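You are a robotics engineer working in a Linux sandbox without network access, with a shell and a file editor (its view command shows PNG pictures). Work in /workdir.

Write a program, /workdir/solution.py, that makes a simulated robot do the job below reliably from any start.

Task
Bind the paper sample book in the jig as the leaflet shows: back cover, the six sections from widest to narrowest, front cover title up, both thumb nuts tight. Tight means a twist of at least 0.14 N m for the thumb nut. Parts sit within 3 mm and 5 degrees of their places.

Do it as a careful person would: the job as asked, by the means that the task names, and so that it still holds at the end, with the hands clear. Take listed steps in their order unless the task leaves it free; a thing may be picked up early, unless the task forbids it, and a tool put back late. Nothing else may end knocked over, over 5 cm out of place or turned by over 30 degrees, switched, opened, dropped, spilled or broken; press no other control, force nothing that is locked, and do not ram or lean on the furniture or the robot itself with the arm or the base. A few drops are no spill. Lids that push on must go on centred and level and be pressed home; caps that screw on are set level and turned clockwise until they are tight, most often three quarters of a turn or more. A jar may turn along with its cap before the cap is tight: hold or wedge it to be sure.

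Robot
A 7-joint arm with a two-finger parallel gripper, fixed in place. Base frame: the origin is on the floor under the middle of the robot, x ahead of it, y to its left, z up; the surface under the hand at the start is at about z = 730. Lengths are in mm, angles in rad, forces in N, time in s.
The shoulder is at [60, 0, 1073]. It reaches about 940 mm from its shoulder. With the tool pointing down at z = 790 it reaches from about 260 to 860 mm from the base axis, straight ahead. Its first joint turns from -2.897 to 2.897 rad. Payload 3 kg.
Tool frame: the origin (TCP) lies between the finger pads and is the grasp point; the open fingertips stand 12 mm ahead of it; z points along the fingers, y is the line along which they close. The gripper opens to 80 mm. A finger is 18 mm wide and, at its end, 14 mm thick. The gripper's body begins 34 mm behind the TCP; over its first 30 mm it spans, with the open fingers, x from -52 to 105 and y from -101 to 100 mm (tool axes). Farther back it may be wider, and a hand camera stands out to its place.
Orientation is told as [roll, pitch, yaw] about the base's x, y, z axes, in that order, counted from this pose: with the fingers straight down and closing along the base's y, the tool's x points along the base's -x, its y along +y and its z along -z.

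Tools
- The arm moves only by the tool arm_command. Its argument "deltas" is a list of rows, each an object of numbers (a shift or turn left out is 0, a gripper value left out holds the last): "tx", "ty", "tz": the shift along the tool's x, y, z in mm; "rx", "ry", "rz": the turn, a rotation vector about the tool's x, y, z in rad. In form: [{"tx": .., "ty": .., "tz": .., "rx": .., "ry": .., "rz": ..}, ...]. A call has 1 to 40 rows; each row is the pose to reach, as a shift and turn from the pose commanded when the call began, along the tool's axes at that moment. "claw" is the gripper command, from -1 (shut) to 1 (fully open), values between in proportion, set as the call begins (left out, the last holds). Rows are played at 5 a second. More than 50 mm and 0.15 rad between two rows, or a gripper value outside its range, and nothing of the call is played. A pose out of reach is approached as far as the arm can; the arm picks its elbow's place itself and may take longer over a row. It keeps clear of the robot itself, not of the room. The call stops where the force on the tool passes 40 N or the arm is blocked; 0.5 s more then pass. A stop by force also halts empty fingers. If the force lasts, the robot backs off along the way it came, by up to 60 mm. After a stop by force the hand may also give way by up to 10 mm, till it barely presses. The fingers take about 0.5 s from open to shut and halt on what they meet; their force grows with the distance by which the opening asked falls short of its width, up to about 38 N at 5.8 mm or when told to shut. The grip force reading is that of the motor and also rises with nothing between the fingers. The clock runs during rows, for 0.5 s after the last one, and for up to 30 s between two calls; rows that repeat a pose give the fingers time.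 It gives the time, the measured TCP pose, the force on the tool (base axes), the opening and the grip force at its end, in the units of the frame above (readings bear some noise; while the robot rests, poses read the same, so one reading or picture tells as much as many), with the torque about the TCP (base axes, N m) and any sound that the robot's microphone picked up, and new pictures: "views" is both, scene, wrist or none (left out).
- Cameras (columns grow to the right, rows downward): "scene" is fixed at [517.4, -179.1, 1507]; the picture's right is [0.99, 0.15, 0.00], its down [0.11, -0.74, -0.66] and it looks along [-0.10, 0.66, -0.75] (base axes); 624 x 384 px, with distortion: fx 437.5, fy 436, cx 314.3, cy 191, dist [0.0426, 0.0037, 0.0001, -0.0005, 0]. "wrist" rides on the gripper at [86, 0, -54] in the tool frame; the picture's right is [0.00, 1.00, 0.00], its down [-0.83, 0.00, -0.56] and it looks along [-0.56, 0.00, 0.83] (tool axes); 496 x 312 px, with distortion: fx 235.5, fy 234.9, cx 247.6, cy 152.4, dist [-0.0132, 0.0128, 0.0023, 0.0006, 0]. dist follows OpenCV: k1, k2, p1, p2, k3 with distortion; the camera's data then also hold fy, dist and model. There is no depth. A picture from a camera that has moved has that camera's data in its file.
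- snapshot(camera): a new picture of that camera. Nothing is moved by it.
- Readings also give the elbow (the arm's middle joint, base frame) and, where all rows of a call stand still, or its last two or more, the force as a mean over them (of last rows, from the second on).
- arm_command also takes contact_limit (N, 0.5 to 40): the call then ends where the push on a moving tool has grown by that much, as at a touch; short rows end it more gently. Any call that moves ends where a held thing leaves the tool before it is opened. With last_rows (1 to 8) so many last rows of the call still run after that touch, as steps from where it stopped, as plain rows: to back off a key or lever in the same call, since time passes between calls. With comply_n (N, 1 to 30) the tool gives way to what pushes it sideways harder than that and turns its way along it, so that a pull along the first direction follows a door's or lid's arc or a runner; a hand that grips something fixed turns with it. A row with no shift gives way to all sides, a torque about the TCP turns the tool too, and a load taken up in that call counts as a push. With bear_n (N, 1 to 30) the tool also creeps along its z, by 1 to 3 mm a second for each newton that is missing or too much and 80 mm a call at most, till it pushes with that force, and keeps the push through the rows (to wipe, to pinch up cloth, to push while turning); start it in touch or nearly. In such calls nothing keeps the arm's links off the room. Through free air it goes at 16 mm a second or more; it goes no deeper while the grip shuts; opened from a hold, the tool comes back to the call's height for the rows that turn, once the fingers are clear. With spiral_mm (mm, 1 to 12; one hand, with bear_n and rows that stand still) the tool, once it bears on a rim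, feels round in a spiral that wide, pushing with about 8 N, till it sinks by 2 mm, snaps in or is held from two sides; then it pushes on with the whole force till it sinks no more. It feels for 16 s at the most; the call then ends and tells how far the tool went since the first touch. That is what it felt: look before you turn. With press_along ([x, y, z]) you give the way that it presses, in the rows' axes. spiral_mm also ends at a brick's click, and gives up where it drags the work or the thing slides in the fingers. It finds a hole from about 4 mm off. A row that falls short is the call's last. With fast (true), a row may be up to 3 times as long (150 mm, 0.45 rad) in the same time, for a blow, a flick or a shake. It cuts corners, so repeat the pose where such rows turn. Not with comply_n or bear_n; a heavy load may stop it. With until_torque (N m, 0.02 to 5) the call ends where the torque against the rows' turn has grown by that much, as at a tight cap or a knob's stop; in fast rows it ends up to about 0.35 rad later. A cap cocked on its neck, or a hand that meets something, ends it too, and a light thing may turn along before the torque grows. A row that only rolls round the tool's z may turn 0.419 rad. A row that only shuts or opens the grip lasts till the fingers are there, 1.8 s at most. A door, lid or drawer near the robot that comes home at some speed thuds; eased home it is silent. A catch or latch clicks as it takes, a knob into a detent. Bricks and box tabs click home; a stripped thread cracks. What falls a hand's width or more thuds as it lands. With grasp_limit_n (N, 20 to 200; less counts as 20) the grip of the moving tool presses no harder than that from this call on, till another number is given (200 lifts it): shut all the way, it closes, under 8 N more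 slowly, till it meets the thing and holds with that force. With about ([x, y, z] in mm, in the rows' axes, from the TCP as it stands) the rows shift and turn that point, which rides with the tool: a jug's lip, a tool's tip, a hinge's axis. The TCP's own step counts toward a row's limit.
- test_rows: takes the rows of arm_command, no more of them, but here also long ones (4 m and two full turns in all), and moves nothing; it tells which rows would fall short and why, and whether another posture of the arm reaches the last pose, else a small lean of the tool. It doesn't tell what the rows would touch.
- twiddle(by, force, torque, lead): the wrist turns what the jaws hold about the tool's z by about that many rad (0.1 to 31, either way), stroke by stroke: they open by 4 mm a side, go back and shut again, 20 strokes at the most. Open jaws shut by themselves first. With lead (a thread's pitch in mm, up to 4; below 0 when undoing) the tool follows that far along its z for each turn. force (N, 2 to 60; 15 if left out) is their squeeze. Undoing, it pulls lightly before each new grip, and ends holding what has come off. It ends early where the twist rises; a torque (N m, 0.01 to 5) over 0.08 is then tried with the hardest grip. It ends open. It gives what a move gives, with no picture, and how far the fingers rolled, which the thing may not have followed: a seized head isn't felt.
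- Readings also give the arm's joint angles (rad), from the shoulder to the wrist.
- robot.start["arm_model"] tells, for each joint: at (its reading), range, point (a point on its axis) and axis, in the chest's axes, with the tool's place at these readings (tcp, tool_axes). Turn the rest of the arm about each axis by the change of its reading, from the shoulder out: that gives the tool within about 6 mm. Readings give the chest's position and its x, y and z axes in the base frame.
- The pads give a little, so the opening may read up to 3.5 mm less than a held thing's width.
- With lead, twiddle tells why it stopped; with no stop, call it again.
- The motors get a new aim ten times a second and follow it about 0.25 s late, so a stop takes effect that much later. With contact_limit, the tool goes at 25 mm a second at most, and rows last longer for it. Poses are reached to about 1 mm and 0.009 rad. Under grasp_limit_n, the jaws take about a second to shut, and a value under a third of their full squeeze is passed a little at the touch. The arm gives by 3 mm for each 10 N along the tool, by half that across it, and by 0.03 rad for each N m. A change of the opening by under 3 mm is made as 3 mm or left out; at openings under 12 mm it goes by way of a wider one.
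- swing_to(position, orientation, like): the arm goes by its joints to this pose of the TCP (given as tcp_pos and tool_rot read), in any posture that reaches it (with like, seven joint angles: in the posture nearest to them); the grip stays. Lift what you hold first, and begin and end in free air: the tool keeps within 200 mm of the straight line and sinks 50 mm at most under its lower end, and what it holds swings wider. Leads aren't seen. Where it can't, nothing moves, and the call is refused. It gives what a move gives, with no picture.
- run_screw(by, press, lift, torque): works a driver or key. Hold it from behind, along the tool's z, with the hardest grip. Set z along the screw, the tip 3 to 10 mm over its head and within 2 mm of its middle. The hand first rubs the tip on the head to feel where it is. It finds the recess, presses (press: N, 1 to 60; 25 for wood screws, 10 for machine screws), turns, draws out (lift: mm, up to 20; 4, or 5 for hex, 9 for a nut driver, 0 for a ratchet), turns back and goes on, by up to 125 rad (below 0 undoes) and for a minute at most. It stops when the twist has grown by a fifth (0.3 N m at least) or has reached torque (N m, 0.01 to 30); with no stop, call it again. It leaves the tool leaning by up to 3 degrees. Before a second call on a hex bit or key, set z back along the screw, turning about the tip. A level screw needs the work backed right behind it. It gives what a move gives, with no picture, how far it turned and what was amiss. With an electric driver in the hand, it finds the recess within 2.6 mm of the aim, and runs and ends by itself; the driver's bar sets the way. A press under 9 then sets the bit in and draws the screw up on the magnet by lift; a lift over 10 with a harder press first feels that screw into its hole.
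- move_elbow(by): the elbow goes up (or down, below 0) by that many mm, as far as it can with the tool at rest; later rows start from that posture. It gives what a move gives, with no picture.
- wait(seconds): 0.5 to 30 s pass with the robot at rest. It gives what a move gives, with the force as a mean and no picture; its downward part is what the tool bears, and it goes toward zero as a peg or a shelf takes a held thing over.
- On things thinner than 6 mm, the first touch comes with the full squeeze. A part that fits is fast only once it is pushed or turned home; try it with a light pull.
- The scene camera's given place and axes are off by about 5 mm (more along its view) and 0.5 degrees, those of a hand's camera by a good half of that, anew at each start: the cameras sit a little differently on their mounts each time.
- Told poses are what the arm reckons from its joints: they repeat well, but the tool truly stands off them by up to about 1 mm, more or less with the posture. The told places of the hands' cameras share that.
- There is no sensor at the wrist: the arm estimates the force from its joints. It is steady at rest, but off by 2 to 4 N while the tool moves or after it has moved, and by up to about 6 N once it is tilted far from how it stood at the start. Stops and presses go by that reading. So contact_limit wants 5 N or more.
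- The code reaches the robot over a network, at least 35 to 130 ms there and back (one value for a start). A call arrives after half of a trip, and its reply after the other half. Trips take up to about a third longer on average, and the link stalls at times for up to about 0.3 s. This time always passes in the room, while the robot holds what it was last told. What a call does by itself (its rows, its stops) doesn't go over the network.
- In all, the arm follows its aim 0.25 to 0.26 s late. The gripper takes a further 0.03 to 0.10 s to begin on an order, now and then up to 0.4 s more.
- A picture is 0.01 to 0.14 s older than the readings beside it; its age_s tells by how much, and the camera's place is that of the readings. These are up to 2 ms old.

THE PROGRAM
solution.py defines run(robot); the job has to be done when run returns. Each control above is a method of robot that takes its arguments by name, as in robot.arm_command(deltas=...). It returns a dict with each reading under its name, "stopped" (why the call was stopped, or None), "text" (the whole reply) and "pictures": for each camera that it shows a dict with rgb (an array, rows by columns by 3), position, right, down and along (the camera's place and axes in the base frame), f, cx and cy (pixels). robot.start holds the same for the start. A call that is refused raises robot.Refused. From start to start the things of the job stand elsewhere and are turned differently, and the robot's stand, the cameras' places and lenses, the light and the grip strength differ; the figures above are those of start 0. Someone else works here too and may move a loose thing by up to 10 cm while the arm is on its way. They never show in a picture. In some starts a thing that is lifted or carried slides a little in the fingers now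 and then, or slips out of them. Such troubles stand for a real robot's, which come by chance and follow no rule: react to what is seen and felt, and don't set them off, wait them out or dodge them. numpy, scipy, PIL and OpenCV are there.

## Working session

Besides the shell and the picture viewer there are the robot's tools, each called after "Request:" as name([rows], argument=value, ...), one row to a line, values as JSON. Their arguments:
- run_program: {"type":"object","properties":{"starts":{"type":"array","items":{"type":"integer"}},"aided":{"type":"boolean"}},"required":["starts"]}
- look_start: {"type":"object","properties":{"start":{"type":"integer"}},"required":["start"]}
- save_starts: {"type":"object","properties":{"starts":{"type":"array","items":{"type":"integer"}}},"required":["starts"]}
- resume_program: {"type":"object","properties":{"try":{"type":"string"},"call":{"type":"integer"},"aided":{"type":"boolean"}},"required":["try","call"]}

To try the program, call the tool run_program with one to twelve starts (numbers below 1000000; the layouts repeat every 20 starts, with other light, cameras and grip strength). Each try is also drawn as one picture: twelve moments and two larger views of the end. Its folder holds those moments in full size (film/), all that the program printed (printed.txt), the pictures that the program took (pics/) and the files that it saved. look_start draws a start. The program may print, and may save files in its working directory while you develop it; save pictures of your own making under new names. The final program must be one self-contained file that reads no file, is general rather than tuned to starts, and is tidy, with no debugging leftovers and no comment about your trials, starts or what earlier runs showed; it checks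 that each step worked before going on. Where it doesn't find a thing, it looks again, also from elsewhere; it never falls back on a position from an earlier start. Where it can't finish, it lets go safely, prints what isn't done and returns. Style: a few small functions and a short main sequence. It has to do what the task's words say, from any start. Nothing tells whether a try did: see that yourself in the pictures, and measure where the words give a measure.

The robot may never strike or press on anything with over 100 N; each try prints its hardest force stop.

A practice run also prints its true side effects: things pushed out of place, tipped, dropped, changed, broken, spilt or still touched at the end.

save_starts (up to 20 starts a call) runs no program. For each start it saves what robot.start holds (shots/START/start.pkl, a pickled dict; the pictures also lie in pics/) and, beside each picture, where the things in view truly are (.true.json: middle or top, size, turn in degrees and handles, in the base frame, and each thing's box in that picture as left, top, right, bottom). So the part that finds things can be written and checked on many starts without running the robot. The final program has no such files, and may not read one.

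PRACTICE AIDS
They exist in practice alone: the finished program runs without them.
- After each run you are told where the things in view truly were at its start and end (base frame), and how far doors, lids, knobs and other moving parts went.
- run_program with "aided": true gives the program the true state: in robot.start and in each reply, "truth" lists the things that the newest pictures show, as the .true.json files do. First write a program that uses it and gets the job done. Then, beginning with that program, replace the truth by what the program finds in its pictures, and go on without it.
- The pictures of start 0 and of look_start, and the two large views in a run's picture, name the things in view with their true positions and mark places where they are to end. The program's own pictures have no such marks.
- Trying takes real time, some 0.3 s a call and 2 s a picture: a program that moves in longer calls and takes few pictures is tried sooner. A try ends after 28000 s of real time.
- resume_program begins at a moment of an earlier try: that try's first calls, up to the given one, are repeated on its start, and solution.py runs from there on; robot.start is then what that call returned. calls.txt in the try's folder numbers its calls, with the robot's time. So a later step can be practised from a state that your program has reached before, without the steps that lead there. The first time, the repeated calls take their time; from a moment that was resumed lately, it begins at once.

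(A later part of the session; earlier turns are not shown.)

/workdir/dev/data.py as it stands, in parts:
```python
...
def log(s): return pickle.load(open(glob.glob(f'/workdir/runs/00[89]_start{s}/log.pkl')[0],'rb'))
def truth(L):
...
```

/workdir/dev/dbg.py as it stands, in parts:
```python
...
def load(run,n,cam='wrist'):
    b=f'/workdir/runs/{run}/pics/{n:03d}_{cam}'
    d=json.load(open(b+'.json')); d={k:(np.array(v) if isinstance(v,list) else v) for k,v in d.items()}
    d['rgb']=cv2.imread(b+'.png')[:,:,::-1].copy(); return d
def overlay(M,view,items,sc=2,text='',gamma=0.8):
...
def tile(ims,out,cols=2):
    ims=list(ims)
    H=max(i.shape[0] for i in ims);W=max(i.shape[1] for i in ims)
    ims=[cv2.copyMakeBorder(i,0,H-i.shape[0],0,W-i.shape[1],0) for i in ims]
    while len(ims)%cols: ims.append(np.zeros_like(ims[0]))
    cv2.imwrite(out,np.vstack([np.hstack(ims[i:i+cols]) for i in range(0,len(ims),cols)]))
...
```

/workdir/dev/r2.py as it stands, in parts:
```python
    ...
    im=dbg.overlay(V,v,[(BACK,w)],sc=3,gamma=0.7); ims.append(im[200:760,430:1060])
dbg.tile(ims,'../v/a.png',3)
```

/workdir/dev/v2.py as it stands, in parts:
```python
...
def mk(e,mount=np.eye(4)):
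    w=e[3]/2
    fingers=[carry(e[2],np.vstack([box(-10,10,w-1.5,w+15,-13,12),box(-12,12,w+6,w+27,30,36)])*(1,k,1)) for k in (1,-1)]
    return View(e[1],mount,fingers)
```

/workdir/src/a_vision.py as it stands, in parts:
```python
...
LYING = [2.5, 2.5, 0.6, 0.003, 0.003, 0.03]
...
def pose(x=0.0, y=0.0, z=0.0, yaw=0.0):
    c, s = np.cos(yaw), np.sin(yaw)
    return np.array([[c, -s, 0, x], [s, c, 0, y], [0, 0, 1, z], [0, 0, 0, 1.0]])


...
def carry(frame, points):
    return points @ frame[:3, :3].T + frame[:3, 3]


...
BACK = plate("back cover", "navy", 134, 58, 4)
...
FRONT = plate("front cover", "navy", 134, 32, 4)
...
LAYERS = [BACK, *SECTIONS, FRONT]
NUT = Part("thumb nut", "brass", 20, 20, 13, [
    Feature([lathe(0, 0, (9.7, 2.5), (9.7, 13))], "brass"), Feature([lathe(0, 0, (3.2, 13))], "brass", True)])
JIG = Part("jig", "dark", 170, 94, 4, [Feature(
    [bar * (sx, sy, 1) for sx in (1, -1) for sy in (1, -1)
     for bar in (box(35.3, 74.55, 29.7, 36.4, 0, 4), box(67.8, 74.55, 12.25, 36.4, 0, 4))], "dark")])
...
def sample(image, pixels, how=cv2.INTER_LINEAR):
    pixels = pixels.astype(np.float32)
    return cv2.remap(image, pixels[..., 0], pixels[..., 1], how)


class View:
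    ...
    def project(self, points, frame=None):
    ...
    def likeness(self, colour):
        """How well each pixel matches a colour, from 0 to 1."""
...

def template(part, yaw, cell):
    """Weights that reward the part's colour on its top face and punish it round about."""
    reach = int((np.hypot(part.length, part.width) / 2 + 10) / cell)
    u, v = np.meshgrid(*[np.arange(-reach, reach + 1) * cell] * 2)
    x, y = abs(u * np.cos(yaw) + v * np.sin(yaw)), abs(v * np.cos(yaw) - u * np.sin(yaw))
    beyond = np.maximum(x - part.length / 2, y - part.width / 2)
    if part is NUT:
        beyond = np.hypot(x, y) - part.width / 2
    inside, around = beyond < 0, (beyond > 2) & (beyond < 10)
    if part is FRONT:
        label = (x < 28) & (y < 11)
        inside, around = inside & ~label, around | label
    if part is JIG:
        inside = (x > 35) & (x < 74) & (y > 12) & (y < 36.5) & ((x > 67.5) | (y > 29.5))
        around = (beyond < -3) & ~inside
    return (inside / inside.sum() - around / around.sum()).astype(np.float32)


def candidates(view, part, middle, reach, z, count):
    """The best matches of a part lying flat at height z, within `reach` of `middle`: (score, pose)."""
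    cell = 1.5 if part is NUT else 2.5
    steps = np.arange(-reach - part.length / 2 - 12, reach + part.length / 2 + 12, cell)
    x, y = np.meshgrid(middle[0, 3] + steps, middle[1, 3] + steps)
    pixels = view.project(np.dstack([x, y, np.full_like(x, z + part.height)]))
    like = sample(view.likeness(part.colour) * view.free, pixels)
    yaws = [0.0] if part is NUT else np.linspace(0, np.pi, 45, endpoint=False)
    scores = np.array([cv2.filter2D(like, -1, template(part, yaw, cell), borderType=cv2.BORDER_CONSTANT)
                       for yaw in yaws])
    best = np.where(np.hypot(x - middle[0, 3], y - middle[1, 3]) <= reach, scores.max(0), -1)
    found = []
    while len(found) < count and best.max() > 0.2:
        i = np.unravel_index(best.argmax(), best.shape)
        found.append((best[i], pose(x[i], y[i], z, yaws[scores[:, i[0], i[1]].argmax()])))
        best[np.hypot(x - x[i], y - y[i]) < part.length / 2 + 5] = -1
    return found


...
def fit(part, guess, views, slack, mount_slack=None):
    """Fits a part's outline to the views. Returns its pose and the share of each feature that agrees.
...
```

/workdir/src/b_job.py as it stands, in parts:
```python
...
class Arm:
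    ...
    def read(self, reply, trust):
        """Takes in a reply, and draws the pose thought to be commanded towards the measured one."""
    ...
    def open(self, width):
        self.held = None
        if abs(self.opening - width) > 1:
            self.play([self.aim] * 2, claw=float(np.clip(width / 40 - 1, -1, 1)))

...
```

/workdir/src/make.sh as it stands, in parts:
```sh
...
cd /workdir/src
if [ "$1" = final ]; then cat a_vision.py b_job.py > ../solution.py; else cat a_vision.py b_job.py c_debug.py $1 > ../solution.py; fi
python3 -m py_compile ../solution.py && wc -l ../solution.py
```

```bash
cd /workdir/dev; cat v2.py data.py r1.py dbg.py; ls; ls ../runs
```

```text
import sys; sys.path.insert(0,'/workdir/src')
from a_vision import *
import a_vision as V
from data import log,truth
import dbg,pickle,time
from dbg import p6
np.set_printoptions(precision=2,suppress=True,linewidth=200)
def mk(e,mount=np.eye(4)):
    w=e[3]/2
    fingers=[carry(e[2],np.vstack([box(-10,10,w-1.5,w+15,-13,12),box(-12,12,w+6,w+27,30,36)])*(1,k,1)) for k in (1,-1)]
    return View(e[1],mount,fingers)
import pickle,glob,numpy as np
def log(s): return pickle.load(open(glob.glob(f'/workdir/runs/00[89]_start{s}/log.pkl')[0],'rb'))
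def truth(L):
    T={}
    for e in L:
        for t in e[4]:
            k=t['name'].split()[0]
            if k=='thumb': k='nut%d'%(np.round(np.array(t['centre'][0])))
            T.setdefault(k,t)
    return T
from v2 import *
M=pickle.load(open('mounts.pkl','rb'))
fit0=V.fit; REC=[]
def fitl(*a,**k):
    r=fit0(*a,**k); REC.append(r); return r
V.fit=fitl
P={p.name.split()[0]:p for p in LAYERS}; P['binding']=JIG
bad=[]
for s in map(int,sys.argv[1:]):
    L=log(s);T=truth(L); out=[]
    for e in L:
        names={'binding':['binding'],'back':['back','yellow'],'green':['green','red'],'pink':['pink','blue'],'orange':['orange','front']}.get(e[0],[])
        v=mk(e,M[s])
        for n in names:
            t=T[n]; z=744 if n=='binding' else 749
            g=pose(*t['centre'][:2],z,np.radians(t['yaw'])); REC.clear()
            w=recognise(v,P[n],g,120,[z] if n=='binding' else [749,739,730])
            ms=sorted([su.prod()**(1/len(su)) for _,su in REC])[::-1]+[0,0]
            d=step_to(g,w) if w is not None else None
            ok=w is not None and norm(d[:3])<4 and (abs(d[5])<0.03 or n=='binding')
            out.append(f'{n[:3]} {ms[0]:.2f}/{ms[1]:.2f}'+('' if ok else f' !!{d}'))
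            if not ok or ms[0]<0.62: bad.append(dbg.overlay(V,v,[(P[n],w if w is not None else g)],text=f'{s} {n}',sc=1.25))
    print(s,' '.join(out),flush=True)
if bad: dbg.tile(bad[:12],f'../v/bad{sys.argv[1]}.png',3)
import cv2, numpy as np, json, os
def load(run,n,cam='wrist'):
    b=f'/workdir/runs/{run}/pics/{n:03d}_{cam}'
    d=json.load(open(b+'.json')); d={k:(np.array(v) if isinstance(v,list) else v) for k,v in d.items()}
    d['rgb']=cv2.imread(b+'.png')[:,:,::-1].copy(); return d
def overlay(M,view,items,sc=2,text='',gamma=0.8):
    im=cv2.resize((255*(view.rgb[:,:,::-1]/255)**gamma).astype(np.uint8),None,fx=sc,fy=sc,interpolation=cv2.INTER_CUBIC)
    for part,where in items:
        e=M.Evidence(view,part,where,2)
        if not len(e.pixels): continue
        d,t=e.nearest(0.8)
        for p,o in zip(e.pixels,(abs(d)<0.8)&(t>0.2)):
            cv2.circle(im,tuple(np.round(((p+.5)*sc-.5)*16).astype(int)),14,(0,255,0) if o else (255,0,255),-1,cv2.LINE_AA,4)
    cv2.putText(im,text,(5,18),0,0.55,(255,255,255),3);cv2.putText(im,text,(5,18),0,0.55,(0,0,0),1)
    return im
def tile(ims,out,cols=2):
    ims=list(ims)
    H=max(i.shape[0] for i in ims);W=max(i.shape[1] for i in ims)
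    ims=[cv2.copyMakeBorder(i,0,H-i.shape[0],0,W-i.shape[1],0) for i in ims]
    while len(ims)%cols: ims.append(np.zeros_like(ims[0]))
    cv2.imwrite(out,np.vstack([np.hstack(ims[i:i+cols]) for i in range(0,len(ims),cols)]))
def p6(T):
    from scipy.spatial.transform import Rotation as Ro
    r,p,y=Ro.from_matrix(T[:3,:3]).as_euler('xyz',degrees=True)
    return f'[{T[0,3]:.2f} {T[1,3]:.2f} {T[2,3]:.2f} r{r:.2f} p{p:.2f} y{y:.2f}]'
__pycache__
base.py
col.py
colS.pkl
data.py
dbg.py
fit0.py
j1.py
l1.py
l2.py
m1.py
m2.py
mech.py
mont.py
mounts.pkl
r1.py
r2.py
t1.py
t2.py
v2.py
vis.py
002_start3
003_start0
004_start0
004_start6
005_start0
006_start0
007_start7
008_start0
008_start1
008_start2
008_start3
008_start4
008_start5
008_start6
008_start7
008_start8
008_start9
009_start10
009_start11
009_start12
009_start13
009_start14
009_start15
009_start16
009_start17
009_start18
009_start19
010_start7
```

```bash
cd /workdir; cat runs/010_start7/trace.txt | head -60; ls runs/010_start7 runs/010_start7/pics | head -60
```

```text
[0 0s] overview
[2 3s] EXTRA snapshot {'taken': ''}
[3 3s] EXTRA snapshot {'taken': ''}
[3 3s]   -> overview [626.21 660.67 730.00 r0.00 p0.00 y-43.87]
[3 3s] calibrate
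[3 3s] find jig
[5 6s] EXTRA snapshot {'taken': ''}
[5 6s]   recognise jig [495.52 531.41 743.41 r-0.01 p0.07 y135.05]
[7 10s] EXTRA snapshot {'taken': ''}
[10 16s] EXTRA snapshot {'taken': ''}
[12 19s] EXTRA snapshot {'taken': ''}
[12 19s]   fit jig [495.30 535.63 743.41 r0.02 p0.08 y135.02] d [ 3.13 -2.84 -0.    0.03  0.01 -0.04] [0.97]
[12 19s]   -> calibrate [2.09 2.53 2.22 r-0.02 p0.15 y0.03]
[12 19s] overview
[15 26s] EXTRA snapshot {'taken': ''}
[16 26s] EXTRA snapshot {'taken': ''}
[16 26s]   -> overview [625.81 666.88 730.00 r0.00 p0.00 y-44.62]
[16 26s] lay back cover
[16 26s] take back cover
[16 26s] find back cover
[18 30s] EXTRA snapshot {'taken': ''}
[18 30s]   recognise back cover [251.45 621.00 748.36 r-0.02 p0.00 y-36.55]
[18 30s]   recognise yellow section [302.18 688.85 748.66 r-0.01 p-0.03 y-36.62]
[18 30s]   recognise red section [346.01 747.61 749.03 r0.00 p-0.01 y-36.43]
[18 30s]   recognise front cover [244.99 612.54 748.68 r0.00 p-0.02 y-36.87]
[18 30s] find front cover
[20 34s] EXTRA snapshot {'taken': ''}
[20 34s]   recognise front cover [248.93 617.09 739.08 r-0.00 p0.01 y-36.45]
[20 34s]   recognise back cover [251.35 620.93 748.40 r-0.02 p-0.02 y-36.48]
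[20 34s]   recognise yellow section [302.16 689.09 748.70 r-0.02 p-0.02 y-36.64]
[20 34s]   recognise orange section [282.94 663.57 749.39 r0.01 p-0.01 y143.54]
[20 34s]   recognise red section [346.16 747.86 749.01 r-0.01 p-0.01 y-36.33]
[20 34s] draw front cover 63
[21 37s] EXTRA arm_command {'mean force': [0.34, 0.88, -0.37]}
[25 44s] EXTRA snapshot {'taken': ''}
[25 44s]   fit front cover [249.31 616.68 739.06 r-0.00 p0.01 y-35.16] d [ 0.55 -0.1  -0.01 -0.    0.    1.29] [0.49 0.71 0.7 ]
[32 51s] STOP arm_command stopped in row 5: the force on the tool passed its limit at 41 N (the readings are from after the stop); the c [247.2, 615.1, 768.1] [-2.8, -0.6, 5.9] 50.0
[32 51s] EXTRA arm_command {'stops so far': '1, the hardest at 41 N', 'stopped in row 5': 'the force on the tool passed its limit at 41 N (the readings are from after the stop); the commanded pose is now the measured one'}
[32 51s]   -> lower 11 left 11.0 z 768.1
[32 51s]   !! in draw the fingertips missed the front cover
[32 51s]   !! in take the fingertips missed the front cover
[32 51s]   !! in lay the fingertips missed the front cover
[32 51s] let_go
[33 53s] EXTRA arm_command {'mean force': [-2.02, 1.77, 1.04], 'stops so far': '1, the hardest at 41 N'}
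[33 53s] holds back cover
[34 54s] EXTRA arm_command {'stops so far': '1, the hardest at 41 N'}
[35 58s] EXTRA arm_command {'stops so far': '1, the hardest at 41 N'}
[36 59s] EXTRA arm_command {'mean force': [-1.35, 1.04, -1.05], 'stops so far': '1, the hardest at 41 N'}
[37 59s] EXTRA snapshot {'taken': ''}
[37 59s]   fit jig [495.30 535.67 743.88 r0.00 p-0.00 y-45.01] d [-0.02  0.02 -0.12  0.   -0.   -0.03] [0.99]
[37 59s]   fit back cover [495.69 535.47 744.11 r-0.11 p0.16 y-45.05] d [ 0.41  0.13  0.11 -0.11  0.16 -0.04] [0.49 0.03]
[37 59s]   -> holds back cover False seat [0.00 0.00 0.00 r0.00 p0.00 y0.00]
[37 59s] lay back cover
[37 59s] take back cover
[37 59s] find back cover
[38 62s] EXTRA arm_command {'stops so far': '1, the hardest at 41 N'}
[39 62s] EXTRA snapshot {'taken': ''}
[39 62s]   recognise back cover [250.82 621.57 748.44 r-0.00 p0.01 y-36.46]
[39 62s]   recognise yellow section [301.01 689.09 748.62 r-0.02 p-0.02 y-36.52]
[39 62s]   recognise red section [344.84 747.78 748.96 r-0.01 p-0.02 y-36.47]
runs/010_start7:
calls.txt
film
film.png
fits.pkl
pics
printed.txt
solution.py
trace.txt
views.pkl

runs/010_start7/pics:
000_scene.json
000_scene.png
000_wrist.json
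000_wrist.png
002_wrist.json
002_wrist.png
003_scene.json
003_scene.png
005_wrist.json
005_wrist.png
008_wrist.json
008_wrist.png
012_wrist.json
012_wrist.png
014_wrist.json
014_wrist.png
018_wrist.json
018_wrist.png
019_scene.json
019_scene.png
021_wrist.json
021_wrist.png
024_wrist.json
024_wrist.png
030_wrist.json
030_wrist.png
045_wrist.json
045_wrist.png
047_wrist.json
047_wrist.png
050_wrist.json
050_wrist.png
056_wrist.json
056_wrist.png
069_wrist.json
069_wrist.png
071_wrist.json
071_wrist.png
074_wrist.json
074_wrist.png
076_wrist.json
076_wrist.png
079_wrist.json
079_wrist.png
080_scene.json
080_scene.png
082_wrist.json
082_wrist.png
```

View /workdir/start0/pics/000_scene.png

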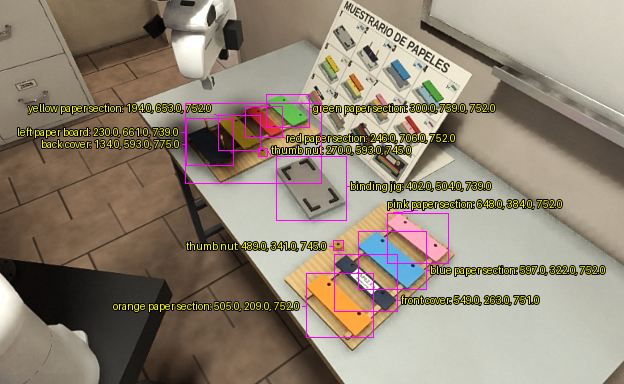

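```bash
cd /workdir; python3 -c "
import cv2,numpy as np
a=[cv2.resize(cv2.imread(f'runs/010_start7/pics/{n}_wrist.png'),None,fx=1.5,fy=1.5,interpolation=cv2.INTER_CUBIC) for n in ('018','021','024','030')]
cv2.imwrite('v/a.png',np.vstack([np.hstack(a[:2]),np.hstack(a[2:])]))"
```

```text
(no output)
```

View /workdir/v/a.png

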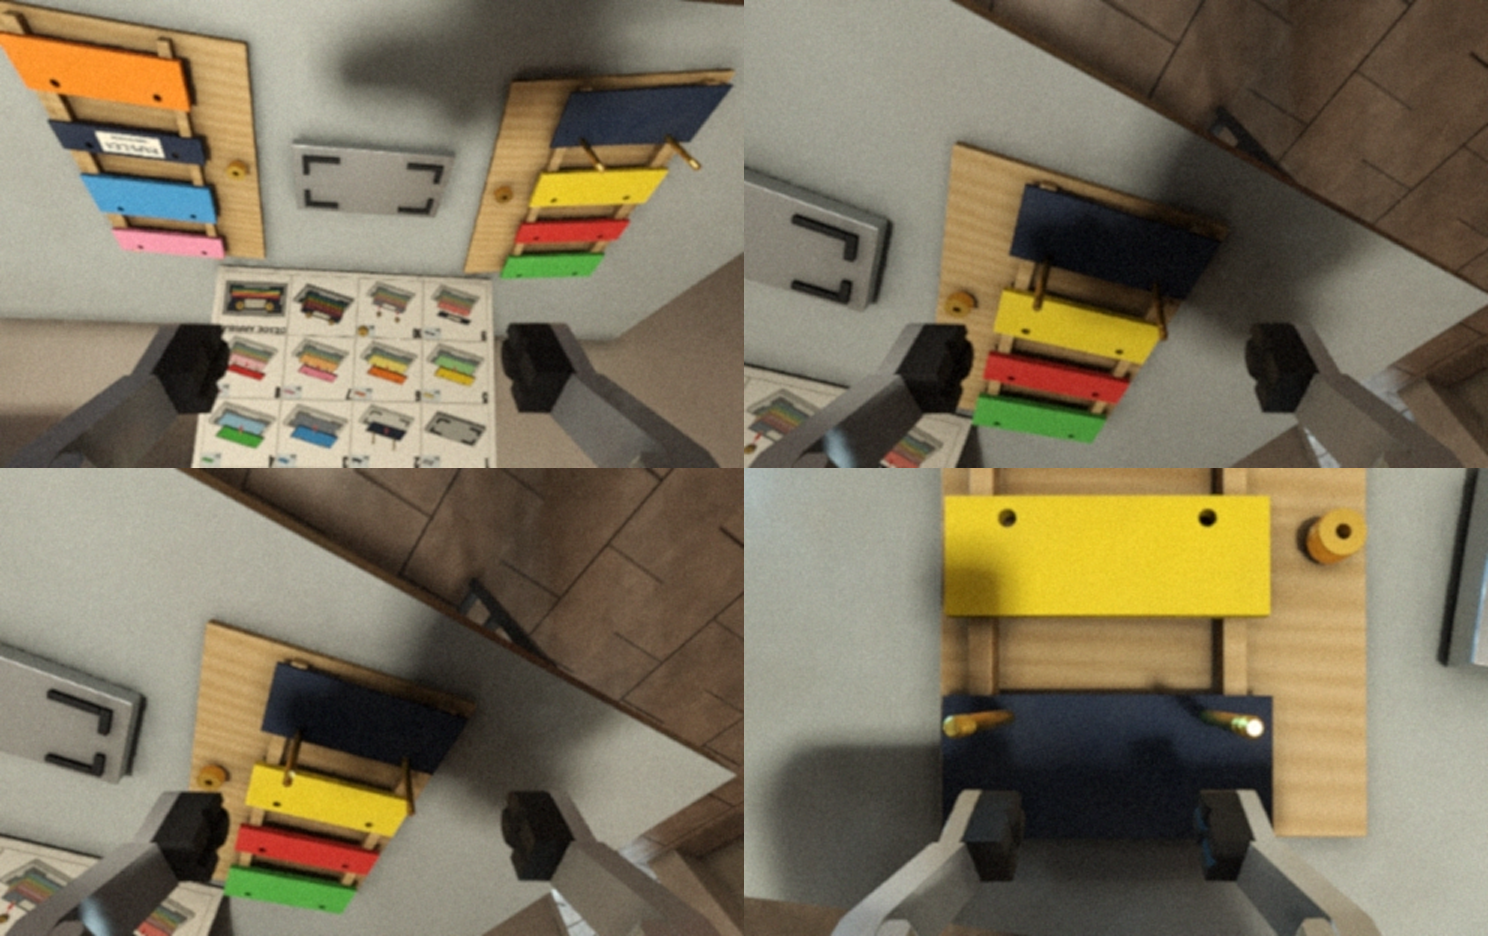

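```bash
cd /workdir/src; python3 - <<'E'
s=open('a_vision.py').read()
old=s[s.index('def template(part'):s.index('def candidates(')]
new='''def regions(part, yaw, cell):
    """A grid over a part turned by `yaw`, the cells of its top face that bear its colour, and the cells round about."""
    reach = int((np.hypot(part.length, part.width) / 2 + 10) / cell)
    u, v = np.meshgrid(*[np.arange(-reach, reach + 1) * cell] * 2)
    x, y = abs(u * np.cos(yaw) + v * np.sin(yaw)), abs(v * np.cos(yaw) - u * np.sin(yaw))
    beyond = np.maximum(x - part.length / 2, y - part.width / 2)
    if part is NUT:
        beyond = np.hypot(x, y) - part.width / 2
    inside, around = beyond < 0, (beyond > 2) & (beyond < 10)
    if part is FRONT:
        label = (x < 28) & (y < 11)
        inside, around = inside & ~label, around | label
    if part is JIG:
        inside = (x > 35) & (x < 74) & (y > 12) & (y < 36.5) & ((x > 67.5) | (y > 29.5))
        around = (beyond < -3) & ~inside
    return np.dstack([u, v, np.full_like(u, part.height)]), inside, around


def template(part, yaw, cell):
    _, inside, around = regions(part, yaw, cell)
    return (inside / inside.sum() - around / around.sum()).astype(np.float32)


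def contrast(view, part, where):
    """How much more the part's colour shows on its top face than round about."""
    grid, inside, around = regions(part, 0, 1.5)
    pixels = view.project(carry(where, grid))
    like, free = sample(view.likeness(part.colour), pixels), sample(view.free, pixels)
    if free[inside].mean() < 0.4:
        return 0.0
    return np.average(like, weights=free * inside) - np.average(like, weights=free * around + 1e-9)


'''
s=s.replace(old,new)
open('a_vision.py','w').write(s)
E
cd ../dev; cat > r3.py <<'E'
from v2 import *
M=pickle.load(open('mounts.pkl','rb'))
P={p.name.split()[0]:p for p in LAYERS}; P['binding']=JIG
rows=[]
for s in map(int,sys.argv[1:]):
    L=log(s);T=truth(L)
    for e in L:
        if e[0] not in ('binding','back','green','pink','orange'): continue
        v=mk(e,M[s]); t=T[e[0]]; mid=pose(*t['centre'][:2],749)
        for n,p in list(P.items())+[('nut',NUT)]:
            z={'binding':744,'nut':739}.get(n,749)
            for sc,g in candidates(v,p,mid,170,z,2):
                best=None
                for turn in (0,) if p in (JIG,NUT) else (0,np.pi):
                    w,su=fit(p,g@pose(yaw=turn),[v],LYING); m=su.prod()**(1/len(su))
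                    if best is None or m>best[0]: best=(m,w,su)
                m,w,su=best
                ts=[T[k] for k in T if k.startswith(n)]
                d=min(norm(w[:2,3]-t['centre'][:2]) for t in ts)
                rows.append((s,e[0],n,d,sc,m,contrast(v,p,w),su))
pickle.dump(rows,open(f'r3_{sys.argv[1]}.pkl','wb'))
E
time (python3 r3.py 0 1 2 3 4 5 6 7 8 9 & python3 r3.py 10 11 12 13 14 15 16 17 18 19; wait)
python3 - <<'E'
import pickle,numpy as np
np.set_printoptions(precision=2,suppress=True,linewidth=200)
R=pickle.load(open('r3_0.pkl','rb'))+pickle.load(open('r3_10.pkl','rb'))
for n in sorted({r[2] for r in R}):
    t=[r for r in R if r[2]==n and r[3]<4]; f=[r for r in R if r[2]==n and r[3]>=4]
    print(n,len(t),len(f))
    print('  true  low m',[(r[0],r[1][:2],round(r[5],2),round(float(r[6]),2)) for r in sorted(t,key=lambda r:r[5])[:5]])
    print('  true  low c',[(r[0],r[1][:2],round(r[5],2),round(float(r[6]),2)) for r in sorted(t,key=lambda r:r[6])[:5]])
    print('  false',[(r[0],r[1][:2],round(r[3]),round(r[5],2),round(float(r[6]),2)) for r in sorted(f,key=lambda r:-r[5]*r[6])[:5]])
E
```

```text
back 20 73
  true  low m [(3, 'ba', np.float64(0.62), 0.7), (7, 'ba', np.float64(0.62), 0.83), (10, 'ba', np.float64(0.62), 0.78), (8, 'ba', np.float64(0.73), 0.34), (19, 'ba', np.float64(0.73), 0.59)]
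  true  low c [(8, 'ba', np.float64(0.73), 0.34), (19, 'ba', np.float64(0.73), 0.59), (3, 'ba', np.float64(0.62), 0.7), (10, 'ba', np.float64(0.62), 0.78), (13, 'ba', np.float64(0.83), 0.78)]
  false [(14, 'pi', 527, np.float64(0.52), 0.67), (4, 'pi', 516, np.float64(0.49), 0.64), (19, 'pi', 532, np.float64(0.46), 0.53), (18, 'pi', 519, np.float64(0.47), 0.49), (1, 'pi', 541, np.float64(0.47), 0.43)]
binding 20 180
  true  low m [(5, 'bi', np.float64(0.99), 0.88), (2, 'bi', np.float64(0.99), 0.89), (8, 'bi', np.float64(0.99), 0.89), (9, 'bi', np.float64(0.99), 0.88), (11, 'bi', np.float64(0.99), 0.89)]
  true  low c [(7, 'bi', np.float64(0.99), 0.87), (9, 'bi', np.float64(0.99), 0.88), (0, 'bi', np.float64(0.99), 0.88), (15, 'bi', np.float64(0.99), 0.88), (4, 'bi', np.float64(0.99), 0.88)]
  false [(4, 'or', 145, np.float64(0.48), 0.54), (4, 'or', 256, np.float64(0.57), 0.43), (7, 'or', 261, np.float64(0.58), 0.42), (15, 'bi', 163, np.float64(0.59), 0.4), (15, 'or', 251, np.float64(0.53), 0.44)]
blue 39 48
  true  low m [(7, 'pi', np.float64(0.91), 0.97), (14, 'pi', np.float64(0.91), 0.98), (16, 'pi', np.float64(0.94), 0.99), (4, 'pi', np.float64(0.96), 0.98), (8, 'or', np.float64(0.96), 0.78)]
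  true  low c [(13, 'or', np.float64(0.98), 0.72), (2, 'or', np.float64(0.99), 0.73), (0, 'or', np.float64(1.0), 0.74), (19, 'or', np.float64(1.0), 0.74), (3, 'or', np.float64(1.0), 0.74)]
  false [(5, 'or', 6, np.float64(0.41), 0.67), (19, 'bi', 82, np.float64(0.5), 0.34), (15, 'or', 74, np.float64(0.4), 0.39), (14, 'or', 72, np.float64(0.36), 0.34), (7, 'pi', 66, np.float64(0.36), 0.33)]
front 25 113
  true  low m [(7, 'or', np.float64(0.85), 0.61), (16, 'or', np.float64(0.88), 0.78), (2, 'or', np.float64(0.88), 0.72), (3, 'or', np.float64(0.88), 0.62), (6, 'or', np.float64(0.88), 0.7)]
  true  low c [(0, 'pi', np.float64(1.0), 0.0), (3, 'pi', np.float64(1.0), 0.0), (13, 'pi', np.float64(1.0), 0.0), (8, 'or', np.float64(0.92), 0.51), (7, 'or', np.float64(0.85), 0.61)]
  false [(7, 'ba', 476, np.float64(0.68), 0.41), (10, 'ba', 505, np.float64(0.62), 0.43), (11, 'ba', 539, np.float64(0.6), 0.44), (4, 'ba', 495, np.float64(0.54), 0.43), (15, 'pi', 62, np.float64(0.35), 0.65)]
green 20 20
  true  low m [(0, 'gr', np.float64(0.88), 0.95), (14, 'gr', np.float64(0.9), 0.95), (13, 'gr', np.float64(0.92), 0.98), (10, 'gr', np.float64(0.92), 0.94), (6, 'gr', np.float64(0.93), 0.96)]
  true  low c [(16, 'gr', np.float64(0.99), 0.89), (11, 'gr', np.float64(0.99), 0.91), (7, 'gr', np.float64(0.94), 0.92), (4, 'gr', np.float64(0.98), 0.93), (3, 'gr', np.float64(0.95), 0.94)]
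  false [(4, 'gr', 69, np.float64(0.42), 0.29), (0, 'gr', 66, np.float64(0.37), 0.31), (7, 'gr', 65, np.float64(0.3), 0.36), (3, 'gr', 68, np.float64(0.33), 0.31), (9, 'gr', 76, np.float64(0.29), 0.31)]
nut 55 144
  true  low m [(17, 'ba', np.float64(0.54), 0.81), (18, 'bi', np.float64(0.67), 0.77), (11, 'ba', np.float64(0.74), 0.76), (7, 'bi', np.float64(0.85), 0.69), (8, 'or', np.float64(0.85), 0.67)]
  true  low c [(7, 'bi', np.float64(0.91), 0.32), (0, 'bi', np.float64(0.98), 0.43), (2, 'bi', np.float64(1.0), 0.44), (12, 'bi', np.float64(0.98), 0.48), (15, 'bi', np.float64(0.98), 0.49)]
  false [(9, 'ba', 5, np.float64(0.96), 0.74), (15, 'or', 8, np.float64(0.7), 0.77), (4, 'ba', 9, np.float64(0.62), 0.81), (1, 'or', 10, np.float64(0.61), 0.81), (10, 'ba', 5, np.float64(0.6), 0.78)]
orange 20 89
  true  low m [(8, 'or', np.float64(0.83), 0.53), (3, 'or', np.float64(0.9), 0.76), (2, 'or', np.float64(0.91), 0.8), (14, 'or', np.float64(0.93), 0.9), (7, 'or', np.float64(0.94), 0.8)]
  true  low c [(8, 'or', np.float64(0.83), 0.53), (19, 'or', np.float64(0.97), 0.74), (3, 'or', np.float64(0.9), 0.76), (13, 'or', np.float64(0.98), 0.76), (12, 'or', np.float64(0.98), 0.8)]
  false [(3, 'pi', 201, np.float64(0.56), 0.5), (8, 'bi', 466, np.float64(0.49), 0.53), (8, 'pi', 211, np.float64(0.43), 0.57), (7, 'bi', 370, np.float64(0.55), 0.44), (13, 'pi', 207, np.float64(0.51), 0.46)]
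pink 20 20
  true  low m [(7, 'pi', np.float64(0.89), 0.89), (8, 'pi', np.float64(0.89), 0.79), (0, 'pi', np.float64(0.91), 0.91), (1, 'pi', np.float64(0.92), 0.83), (17, 'pi', np.float64(0.92), 0.89)]
  true  low c [(3, 'pi', np.float64(0.93), 0.74), (8, 'pi', np.float64(0.89), 0.79), (19, 'pi', np.float64(0.97), 0.79), (18, 'pi', np.float64(0.96), 0.83), (1, 'pi', np.float64(0.92), 0.83)]
  false [(15, 'pi', 72, np.float64(0.3), 0.32), (4, 'pi', 73, np.float64(0.32), 0.3), (11, 'pi', 68, np.float64(0.29), 0.32), (2, 'pi', 70, np.float64(0.28), 0.32), (1, 'pi', 73, np.float64(0.29), 0.3)]
red 30 52
  true  low m [(9, 'gr', np.float64(0.82), 0.99), (7, 'gr', np.float64(0.84), 0.96), (18, 'gr', np.float64(0.85), 0.99), (1, 'gr', np.float64(0.87), 0.99), (16, 'gr', np.float64(0.89), 0.99)]
  true  low c [(8, 'ba', np.float64(0.99), 0.6), (3, 'ba', np.float64(1.0), 0.6), (0, 'ba', np.float64(0.96), 0.63), (7, 'ba', np.float64(0.98), 0.64), (12, 'ba', np.float64(0.98), 0.65)]
  false [(9, 'ba', 5, np.float64(0.98), 0.72), (6, 'ba', 5, np.float64(0.69), 0.79), (14, 'ba', 6, np.float64(0.63), 0.75), (3, 'pi', 534, np.float64(0.95), 0.22), (2, 'ba', 8, np.float64(0.33), 0.58)]
yellow 39 56
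  true  low m [(9, 'gr', np.float64(0.91), 0.94), (6, 'ba', np.float64(0.91), 0.94), (15, 'ba', np.float64(0.92), 0.97), (13, 'ba', np.float64(0.93), 0.94), (9, 'ba', np.float64(0.93), 0.95)]
  true  low c [(12, 'gr', np.float64(1.0), 0.73), (7, 'ba', np.float64(0.95), 0.82), (8, 'gr', np.float64(1.0), 0.84), (10, 'ba', np.float64(0.96), 0.86), (16, 'ba', np.float64(0.96), 0.88)]
  false [(17, 'gr', 6, np.float64(0.28), 0.88), (10, 'bi', 55, np.float64(0.31), 0.49), (4, 'gr', 68, np.float64(0.23), 0.54), (4, 'bi', 81, np.float64(0.4), 0.3), (15, 'ba', 69, np.float64(0.31), 0.36)]
real	2m7.128s
user	4m11.530s
sys	0m0.284s
```

```bash
cd /workdir/dev; cat > r4.py <<'E'
from v2 import *
M=pickle.load(open('mounts.pkl','rb'))
ims=[]
for s in (3,7,10,8,19,13):
    L=log(s);T=truth(L)
    e=[e for e in L if e[0]=='back'][0]; v=mk(e,M[s]); t=T['back']
    w,su=fit(BACK,pose(*t['centre'][:2],749,np.radians(t['yaw'])),[v],LYING)
    c=v.project(w[:3,3]).astype(int); sc=3
    im=dbg.overlay(V,v,[(BACK,w)],sc=sc,gamma=0.6); x0=max(0,c[0]-85)*sc;y0=max(0,c[1]-55)*sc
    im=im[y0:y0+130*sc,x0:x0+170*sc].copy(); cv2.putText(im,f'{s} {su}',(5,18),0,0.6,(255,255,255),2); ims.append(im)
dbg.tile(ims,'../v/a.png',3)
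E
python3 r4.py
```

```text
(no output)
```

View /workdir/v/a.png

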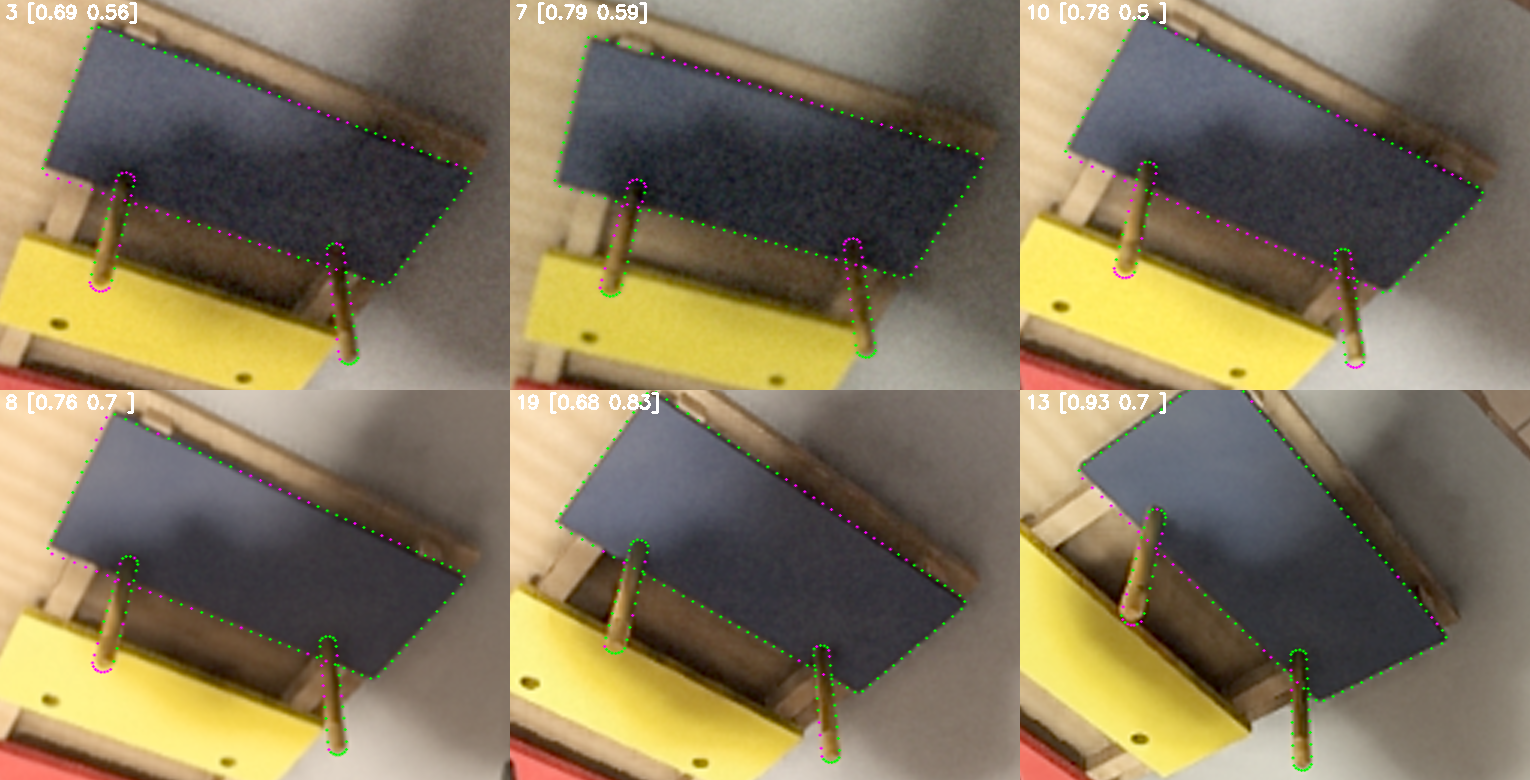

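```bash
cd /workdir/dev; cat > r5.py <<'E'
from v2 import *
M=pickle.load(open('mounts.pkl','rb'))
P={p.name.split()[0]:p for p in LAYERS}
def hsv(c): return cv2.cvtColor(np.array([[c]],np.float32)/255,cv2.COLOR_RGB2HSV)[0,0]
for s in range(20):
    L=log(s);T=truth(L)
    if s==0:
        for k in T: print(T[k])
    e=[e for e in L if e[0]=='binding'][0]; v=mk(e,M[s]); t=T['binding']
    g=np.dstack([*np.meshgrid(np.arange(-30,30.),np.arange(-25,25.)),np.zeros((50,60))])
    W=np.median(sample(v.rgb,v.project(carry(pose(*t['centre'][:2],744,np.radians(t['yaw'])),g))).reshape(-1,3),0)
    gain=W.mean()/W; out=f'{s:2d} {W}'
    for n,en in (('back','back'),('front','orange'),('orange','orange'),('pink','pink'),('red','green')):
        e=[e for e in L if e[0]==en][0]; v=mk(e,M[s]); t=T[n]
        grid,inside,_=regions(P[n],0,1.5)
        c=np.median(sample(v.rgb,v.project(carry(pose(*t['centre'][:2],749,np.radians(t['yaw'])),grid)))[inside],0)
        a,b=hsv(c),hsv(c*gain); out+=f' | {n[:3]} {a[0]:.0f} {a[1]:.2f} > {b[0]:.0f} {b[1]:.2f}'
    print(out)
E
python3 r5.py
```

```text
{'name': 'binding jig', 'centre': [402.0, 504.0, 739.0], 'size': [170.0, 94.0, 19.0], 'yaw': 128.0, 'tilt': 0, 'foot_top_z': [730.0, 749.0]}
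{'name': 'back cover', 'centre': [134.0, 593.0, 775.0], 'size': [134.0, 58.0, 53.0], 'yaw': -45.0, 'tilt': 0, 'foot_top_z': [749.0, 802.0]}
{'name': 'blue paper section', 'centre': [597.0, 322.0, 752.0], 'size': [130.0, 56.0, 6.0], 'yaw': -39.0, 'tilt': 0, 'foot_top_z': [749.0, 755.0]}
{'name': 'green paper section', 'centre': [300.0, 759.0, 752.0], 'size': [130.0, 52.0, 6.0], 'yaw': -45.0, 'tilt': 0, 'foot_top_z': [749.0, 755.0]}
{'name': 'yellow paper section', 'centre': [194.0, 653.0, 752.0], 'size': [130.0, 48.0, 6.0], 'yaw': -45.0, 'tilt': 0, 'foot_top_z': [749.0, 755.0]}
{'name': 'orange paper section', 'centre': [505.0, 209.0, 752.0], 'size': [130.0, 44.0, 6.0], 'yaw': -39.0, 'tilt': 0, 'foot_top_z': [749.0, 755.0]}
{'name': 'pink paper section', 'centre': [648.0, 384.0, 752.0], 'size': [130.0, 40.0, 6.0], 'yaw': -39.0, 'tilt': 0, 'foot_top_z': [749.0, 755.0]}
{'name': 'red paper section', 'centre': [246.0, 706.0, 752.0], 'size': [130.0, 36.0, 6.0], 'yaw': -45.0, 'tilt': 0, 'foot_top_z': [749.0, 755.0]}
{'name': 'front cover', 'centre': [549.0, 263.0, 751.0], 'size': [134.0, 32.0, 4.0], 'yaw': -39.0, 'tilt': 0, 'foot_top_z': [749.0, 753.0]}
{'name': 'thumb nut', 'centre': [270.0, 593.0, 745.0], 'size': [20.0, 19.0, 13.0], 'yaw': -45.0, 'tilt': 0, 'foot_top_z': [739.0, 752.0]}
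{'name': 'thumb nut', 'centre': [489.0, 341.0, 745.0], 'size': [20.0, 19.0, 13.0], 'yaw': -39.0, 'tilt': 0, 'foot_top_z': [739.0, 752.0]}
{'name': 'right paper board', 'centre': [560.0, 309.0, 739.0], 'size': [190.0, 300.0, 19.0], 'yaw': -39.0, 'tilt': 0, 'foot_top_z': [730.0, 749.0]}
{'name': 'left paper board', 'centre': [230.0, 661.0, 739.0], 'size': [190.0, 300.0, 19.0], 'yaw': -45.0, 'tilt': 0, 'foot_top_z': [730.0, 749.0]}
{'name': 'sample book leaflet', 'centre': [532.0, 739.0, 863.0], 'size': [420.0, 193.0, 265.0], 'yaw': -47.0, 'tilt': 0, 'foot_top_z': [730.0, 995.0]}
 0 [133.75 124.24 112.75] | bac 246 0.16 > 231 0.28 | fro 222 0.22 > 220 0.34 | ora 22 0.86 > 23 0.84 | pin 352 0.50 > 342 0.47 | red 3 0.79 > 2 0.76
 1 [115.2  104.68  97.01] | bac 258 0.16 > 233 0.25 | fro 230 0.25 > 223 0.37 | ora 21 0.87 > 23 0.85 | pin 351 0.52 > 343 0.48 | red 4 0.81 > 3 0.77
 2 [138.88 127.18 118.47] | bac 252 0.17 > 232 0.26 | fro 227 0.25 > 222 0.36 | ora 22 0.85 > 24 0.83 | pin 350 0.51 > 343 0.47 | red 4 0.83 > 3 0.80
 3 [114.87 100.75  90.75] | bac 260 0.17 > 230 0.30 | fro 237 0.14 > 221 0.32 | ora 22 0.87 > 25 0.84 | pin 354 0.54 > 344 0.48 | red 4 0.80 > 2 0.75
 4 [103.38  94.87  86.28] | bac 236 0.19 > 227 0.32 | fro 225 0.25 > 222 0.37 | ora 22 0.88 > 23 0.86 | pin 351 0.51 > 342 0.47 | red 4 0.82 > 3 0.79
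 5 [119.09 109.26 105.03] | bac 243 0.22 > 230 0.30 | fro 228 0.26 > 221 0.35 | ora 22 0.85 > 24 0.83 | pin 347 0.51 > 341 0.47 | red 2 0.79 > 2 0.77
 6 [109.61 100.91  92.  ] | bac 249 0.17 > 232 0.28 | fro 225 0.25 > 222 0.37 | ora 22 0.87 > 24 0.84 | pin 352 0.51 > 343 0.47 | red 3 0.81 > 2 0.77
 7 [108.62 101.2   88.65] | bac 229 0.18 > 226 0.33 | fro 221 0.19 > 222 0.34 | ora 22 0.87 > 23 0.85 | pin 354 0.51 > 343 0.47 | red 4 0.82 > 3 0.78
 8 [163.   142.39 124.31] | bac 301 0.12 > 238 0.24 | fro 256 0.04 > 218 0.26 | ora 23 0.87 > 26 0.83 | pin 355 0.53 > 342 0.47 | red 5 0.79 > 3 0.73
 9 [88.23 82.33 74.66] | bac 238 0.19 > 230 0.31 | fro 216 0.22 > 218 0.34 | ora 22 0.90 > 23 0.88 | pin 351 0.50 > 342 0.46 | red 3 0.85 > 3 0.82
10 [136.42 125.61 113.59] | bac 252 0.15 > 232 0.27 | fro 226 0.24 > 223 0.37 | ora 22 0.86 > 24 0.83 | pin 352 0.51 > 342 0.47 | red 4 0.78 > 2 0.74
11 [117.9  113.85 104.38] | bac 224 0.23 > 225 0.32 | fro 219 0.30 > 222 0.38 | ora 23 0.86 > 23 0.85 | pin 351 0.49 > 343 0.47 | red 4 0.79 > 3 0.77
12 [117.44 105.94  93.71] | bac 253 0.16 > 231 0.30 | fro 226 0.20 > 222 0.36 | ora 22 0.88 > 24 0.85 | pin 354 0.52 > 342 0.47 | red 3 0.83 > 2 0.79
13 [123.68 115.03  99.31] | bac 246 0.09 > 229 0.26 | fro 210 0.14 > 218 0.31 | ora 23 0.89 > 24 0.86 | pin 355 0.51 > 342 0.47 | red 4 0.82 > 2 0.78
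14 [117.15 107.09 103.  ] | bac 240 0.23 > 228 0.32 | fro 228 0.29 > 222 0.38 | ora 21 0.87 > 23 0.85 | pin 348 0.52 > 343 0.48 | red 2 0.83 > 2 0.81
15 [99.65 92.56 87.21] | bac 248 0.18 > 233 0.26 | fro 222 0.24 > 219 0.34 | ora 21 0.87 > 23 0.85 | pin 349 0.51 > 343 0.48 | red 3 0.82 > 3 0.79
16 [107.47 106.96 106.76] | bac 228 0.29 > 227 0.30 | fro 222 0.37 > 222 0.37 | ora 23 0.84 > 23 0.84 | pin 342 0.46 > 342 0.46 | red 2 0.74 > 2 0.74
17 [116.   105.92 100.27] | bac 243 0.22 > 230 0.32 | fro 229 0.29 > 223 0.39 | ora 22 0.86 > 24 0.84 | pin 349 0.51 > 342 0.47 | red 3 0.79 > 2 0.76
18 [122.84 110.03  99.72] | bac 261 0.14 > 231 0.26 | fro 230 0.24 > 223 0.38 | ora 21 0.88 > 24 0.85 | pin 352 0.52 > 342 0.47 | red 4 0.85 > 3 0.82
19 [148.21 131.8  116.97] | bac 268 0.14 > 233 0.27 | fro 237 0.14 > 223 0.32 | ora 21 0.88 > 23 0.85 | pin 354 0.53 > 343 0.47 | red 4 0.83 > 2 0.78
```

```bash
cd /workdir/dev; cat > r6.py <<'E'
from v2 import *
M=pickle.load(open('mounts.pkl','rb'))
P={p.name.split()[0]:p for p in LAYERS}
from collections import defaultdict
D=defaultdict(list); G={}
for s in range(20):
    L=log(s);T=truth(L)
    e=[e for e in L if e[0]=='binding'][0]; v=mk(e,M[s]); t=T['binding']
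    g=np.dstack([*np.meshgrid(np.arange(-30,30.),np.arange(-25,25.)),np.zeros((50,60))])
    W=np.median(sample(v.rgb,v.project(carry(pose(*t['centre'][:2],744,np.radians(t['yaw'])),g))).reshape(-1,3),0)
    gain=W.mean()/W; G[s]=gain
    for e in L:
        v=mk(e,M[s]); hsv=cv2.cvtColor(cv2.GaussianBlur(v.rgb*gain.astype(np.float32),(0,0),0.7)/255,cv2.COLOR_RGB2HSV)
        def add(n,F,xs,ys,z):
            g=np.dstack([*np.meshgrid(xs,ys),np.full((len(ys),len(xs)),z)])
            px=v.project(carry(F,g)); ok=sample(v.free,px)>0.99
            if ((carry(F,g)-v.frame[:3,3])@v.frame[:3,2]).min()>30: D[n].append(sample(hsv,px)[ok])
        for n,t in T.items():
            F=pose(*t['centre'][:2],749,np.radians(t['yaw']))
            if n in P:
                p=P[n]; xs=np.arange(-60,61,3.); 
                if n=='front': add('label',F,np.arange(-24,24,2.),np.arange(-8,8,2.),4.); xs=xs[abs(xs)>48]
                add(n,F,xs,np.arange(-p.width/2+4,p.width/2-(16 if n!='front' else 4),3.),p.height)
            elif n.startswith('nut'): add('nut',F,np.array([-6.,6]),np.array([-2.,0,2]),3.)
            elif n=='left': add('wood',F,np.arange(62,90,3.),np.arange(-140,-60,4.),-10.); add('table',F,np.arange(-160,-110,3.),np.arange(-100,100,4.),-19.)
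pickle.dump(G,open('gains.pkl','wb'))
for n in D:
    a=np.vstack(D[n]); h=a[:,0]; m=np.degrees(np.angle(np.exp(1j*np.radians(h)).mean())); h=(h-m+180)%360-180+m
    q=[1,5,50,95,99]
    print(f'{n:7s}',len(a),np.percentile(h,q).round(0),np.percentile(a[:,1],q),np.percentile(a[:,2],q))
E
python3 r6.py
```

```text
back    25783 [-143. -140. -137. -126.   27.] [0.23 0.28 0.39 0.45 0.48] [0.06 0.08 0.25 0.36 0.4 ]
blue    34234 [-156. -155. -153. -150. -149.] [0.57 0.59 0.65 0.7  0.72] [0.33 0.41 0.92 1.08 1.13]
green   25213 [110. 111. 117. 119. 120.] [0.46 0.49 0.54 0.63 0.65] [0.24 0.27 0.67 0.81 0.86]
yellow  31721 [46. 47. 54. 65. 67.] [0.53 0.57 0.77 0.85 0.87] [0.36 0.45 0.81 0.94 0.99]
orange  9295 [22. 23. 24. 36. 54.] [0.42 0.52 0.85 0.88 0.9 ] [0.32 0.39 0.55 0.92 0.93]
pink    20064 [-95. -79. -32. -17. -16.] [0.15 0.17 0.3  0.48 0.49] [0.35 0.38 0.86 0.96 0.99]
red     19890 [1. 1. 2. 3. 3.] [0.65 0.68 0.72 0.82 0.84] [0.3  0.37 0.76 0.88 0.9 ]
label   9489 [-214. -184. -157. -143. -137.] [0.02 0.03 0.1  0.19 0.2 ] [0.54 0.64 0.87 1.05 1.09]
front   3424 [-141. -139. -138. -135. -133.] [0.21 0.34 0.4  0.44 0.45] [0.19 0.25 0.35 0.45 0.52]
nut     1174 [32. 35. 44. 49. 61.] [0.34 0.48 0.61 0.78 0.82] [0.23 0.28 0.66 0.86 0.95]
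wood    18802 [29. 30. 35. 41. 42.] [0.27 0.3  0.45 0.54 0.56] [0.24 0.26 0.48 0.83 0.87]
table   53017 [  2.  27. 182. 205. 239.] [0.02 0.03 0.08 0.5  0.73] [0.19 0.21 0.58 0.76 0.84]
```

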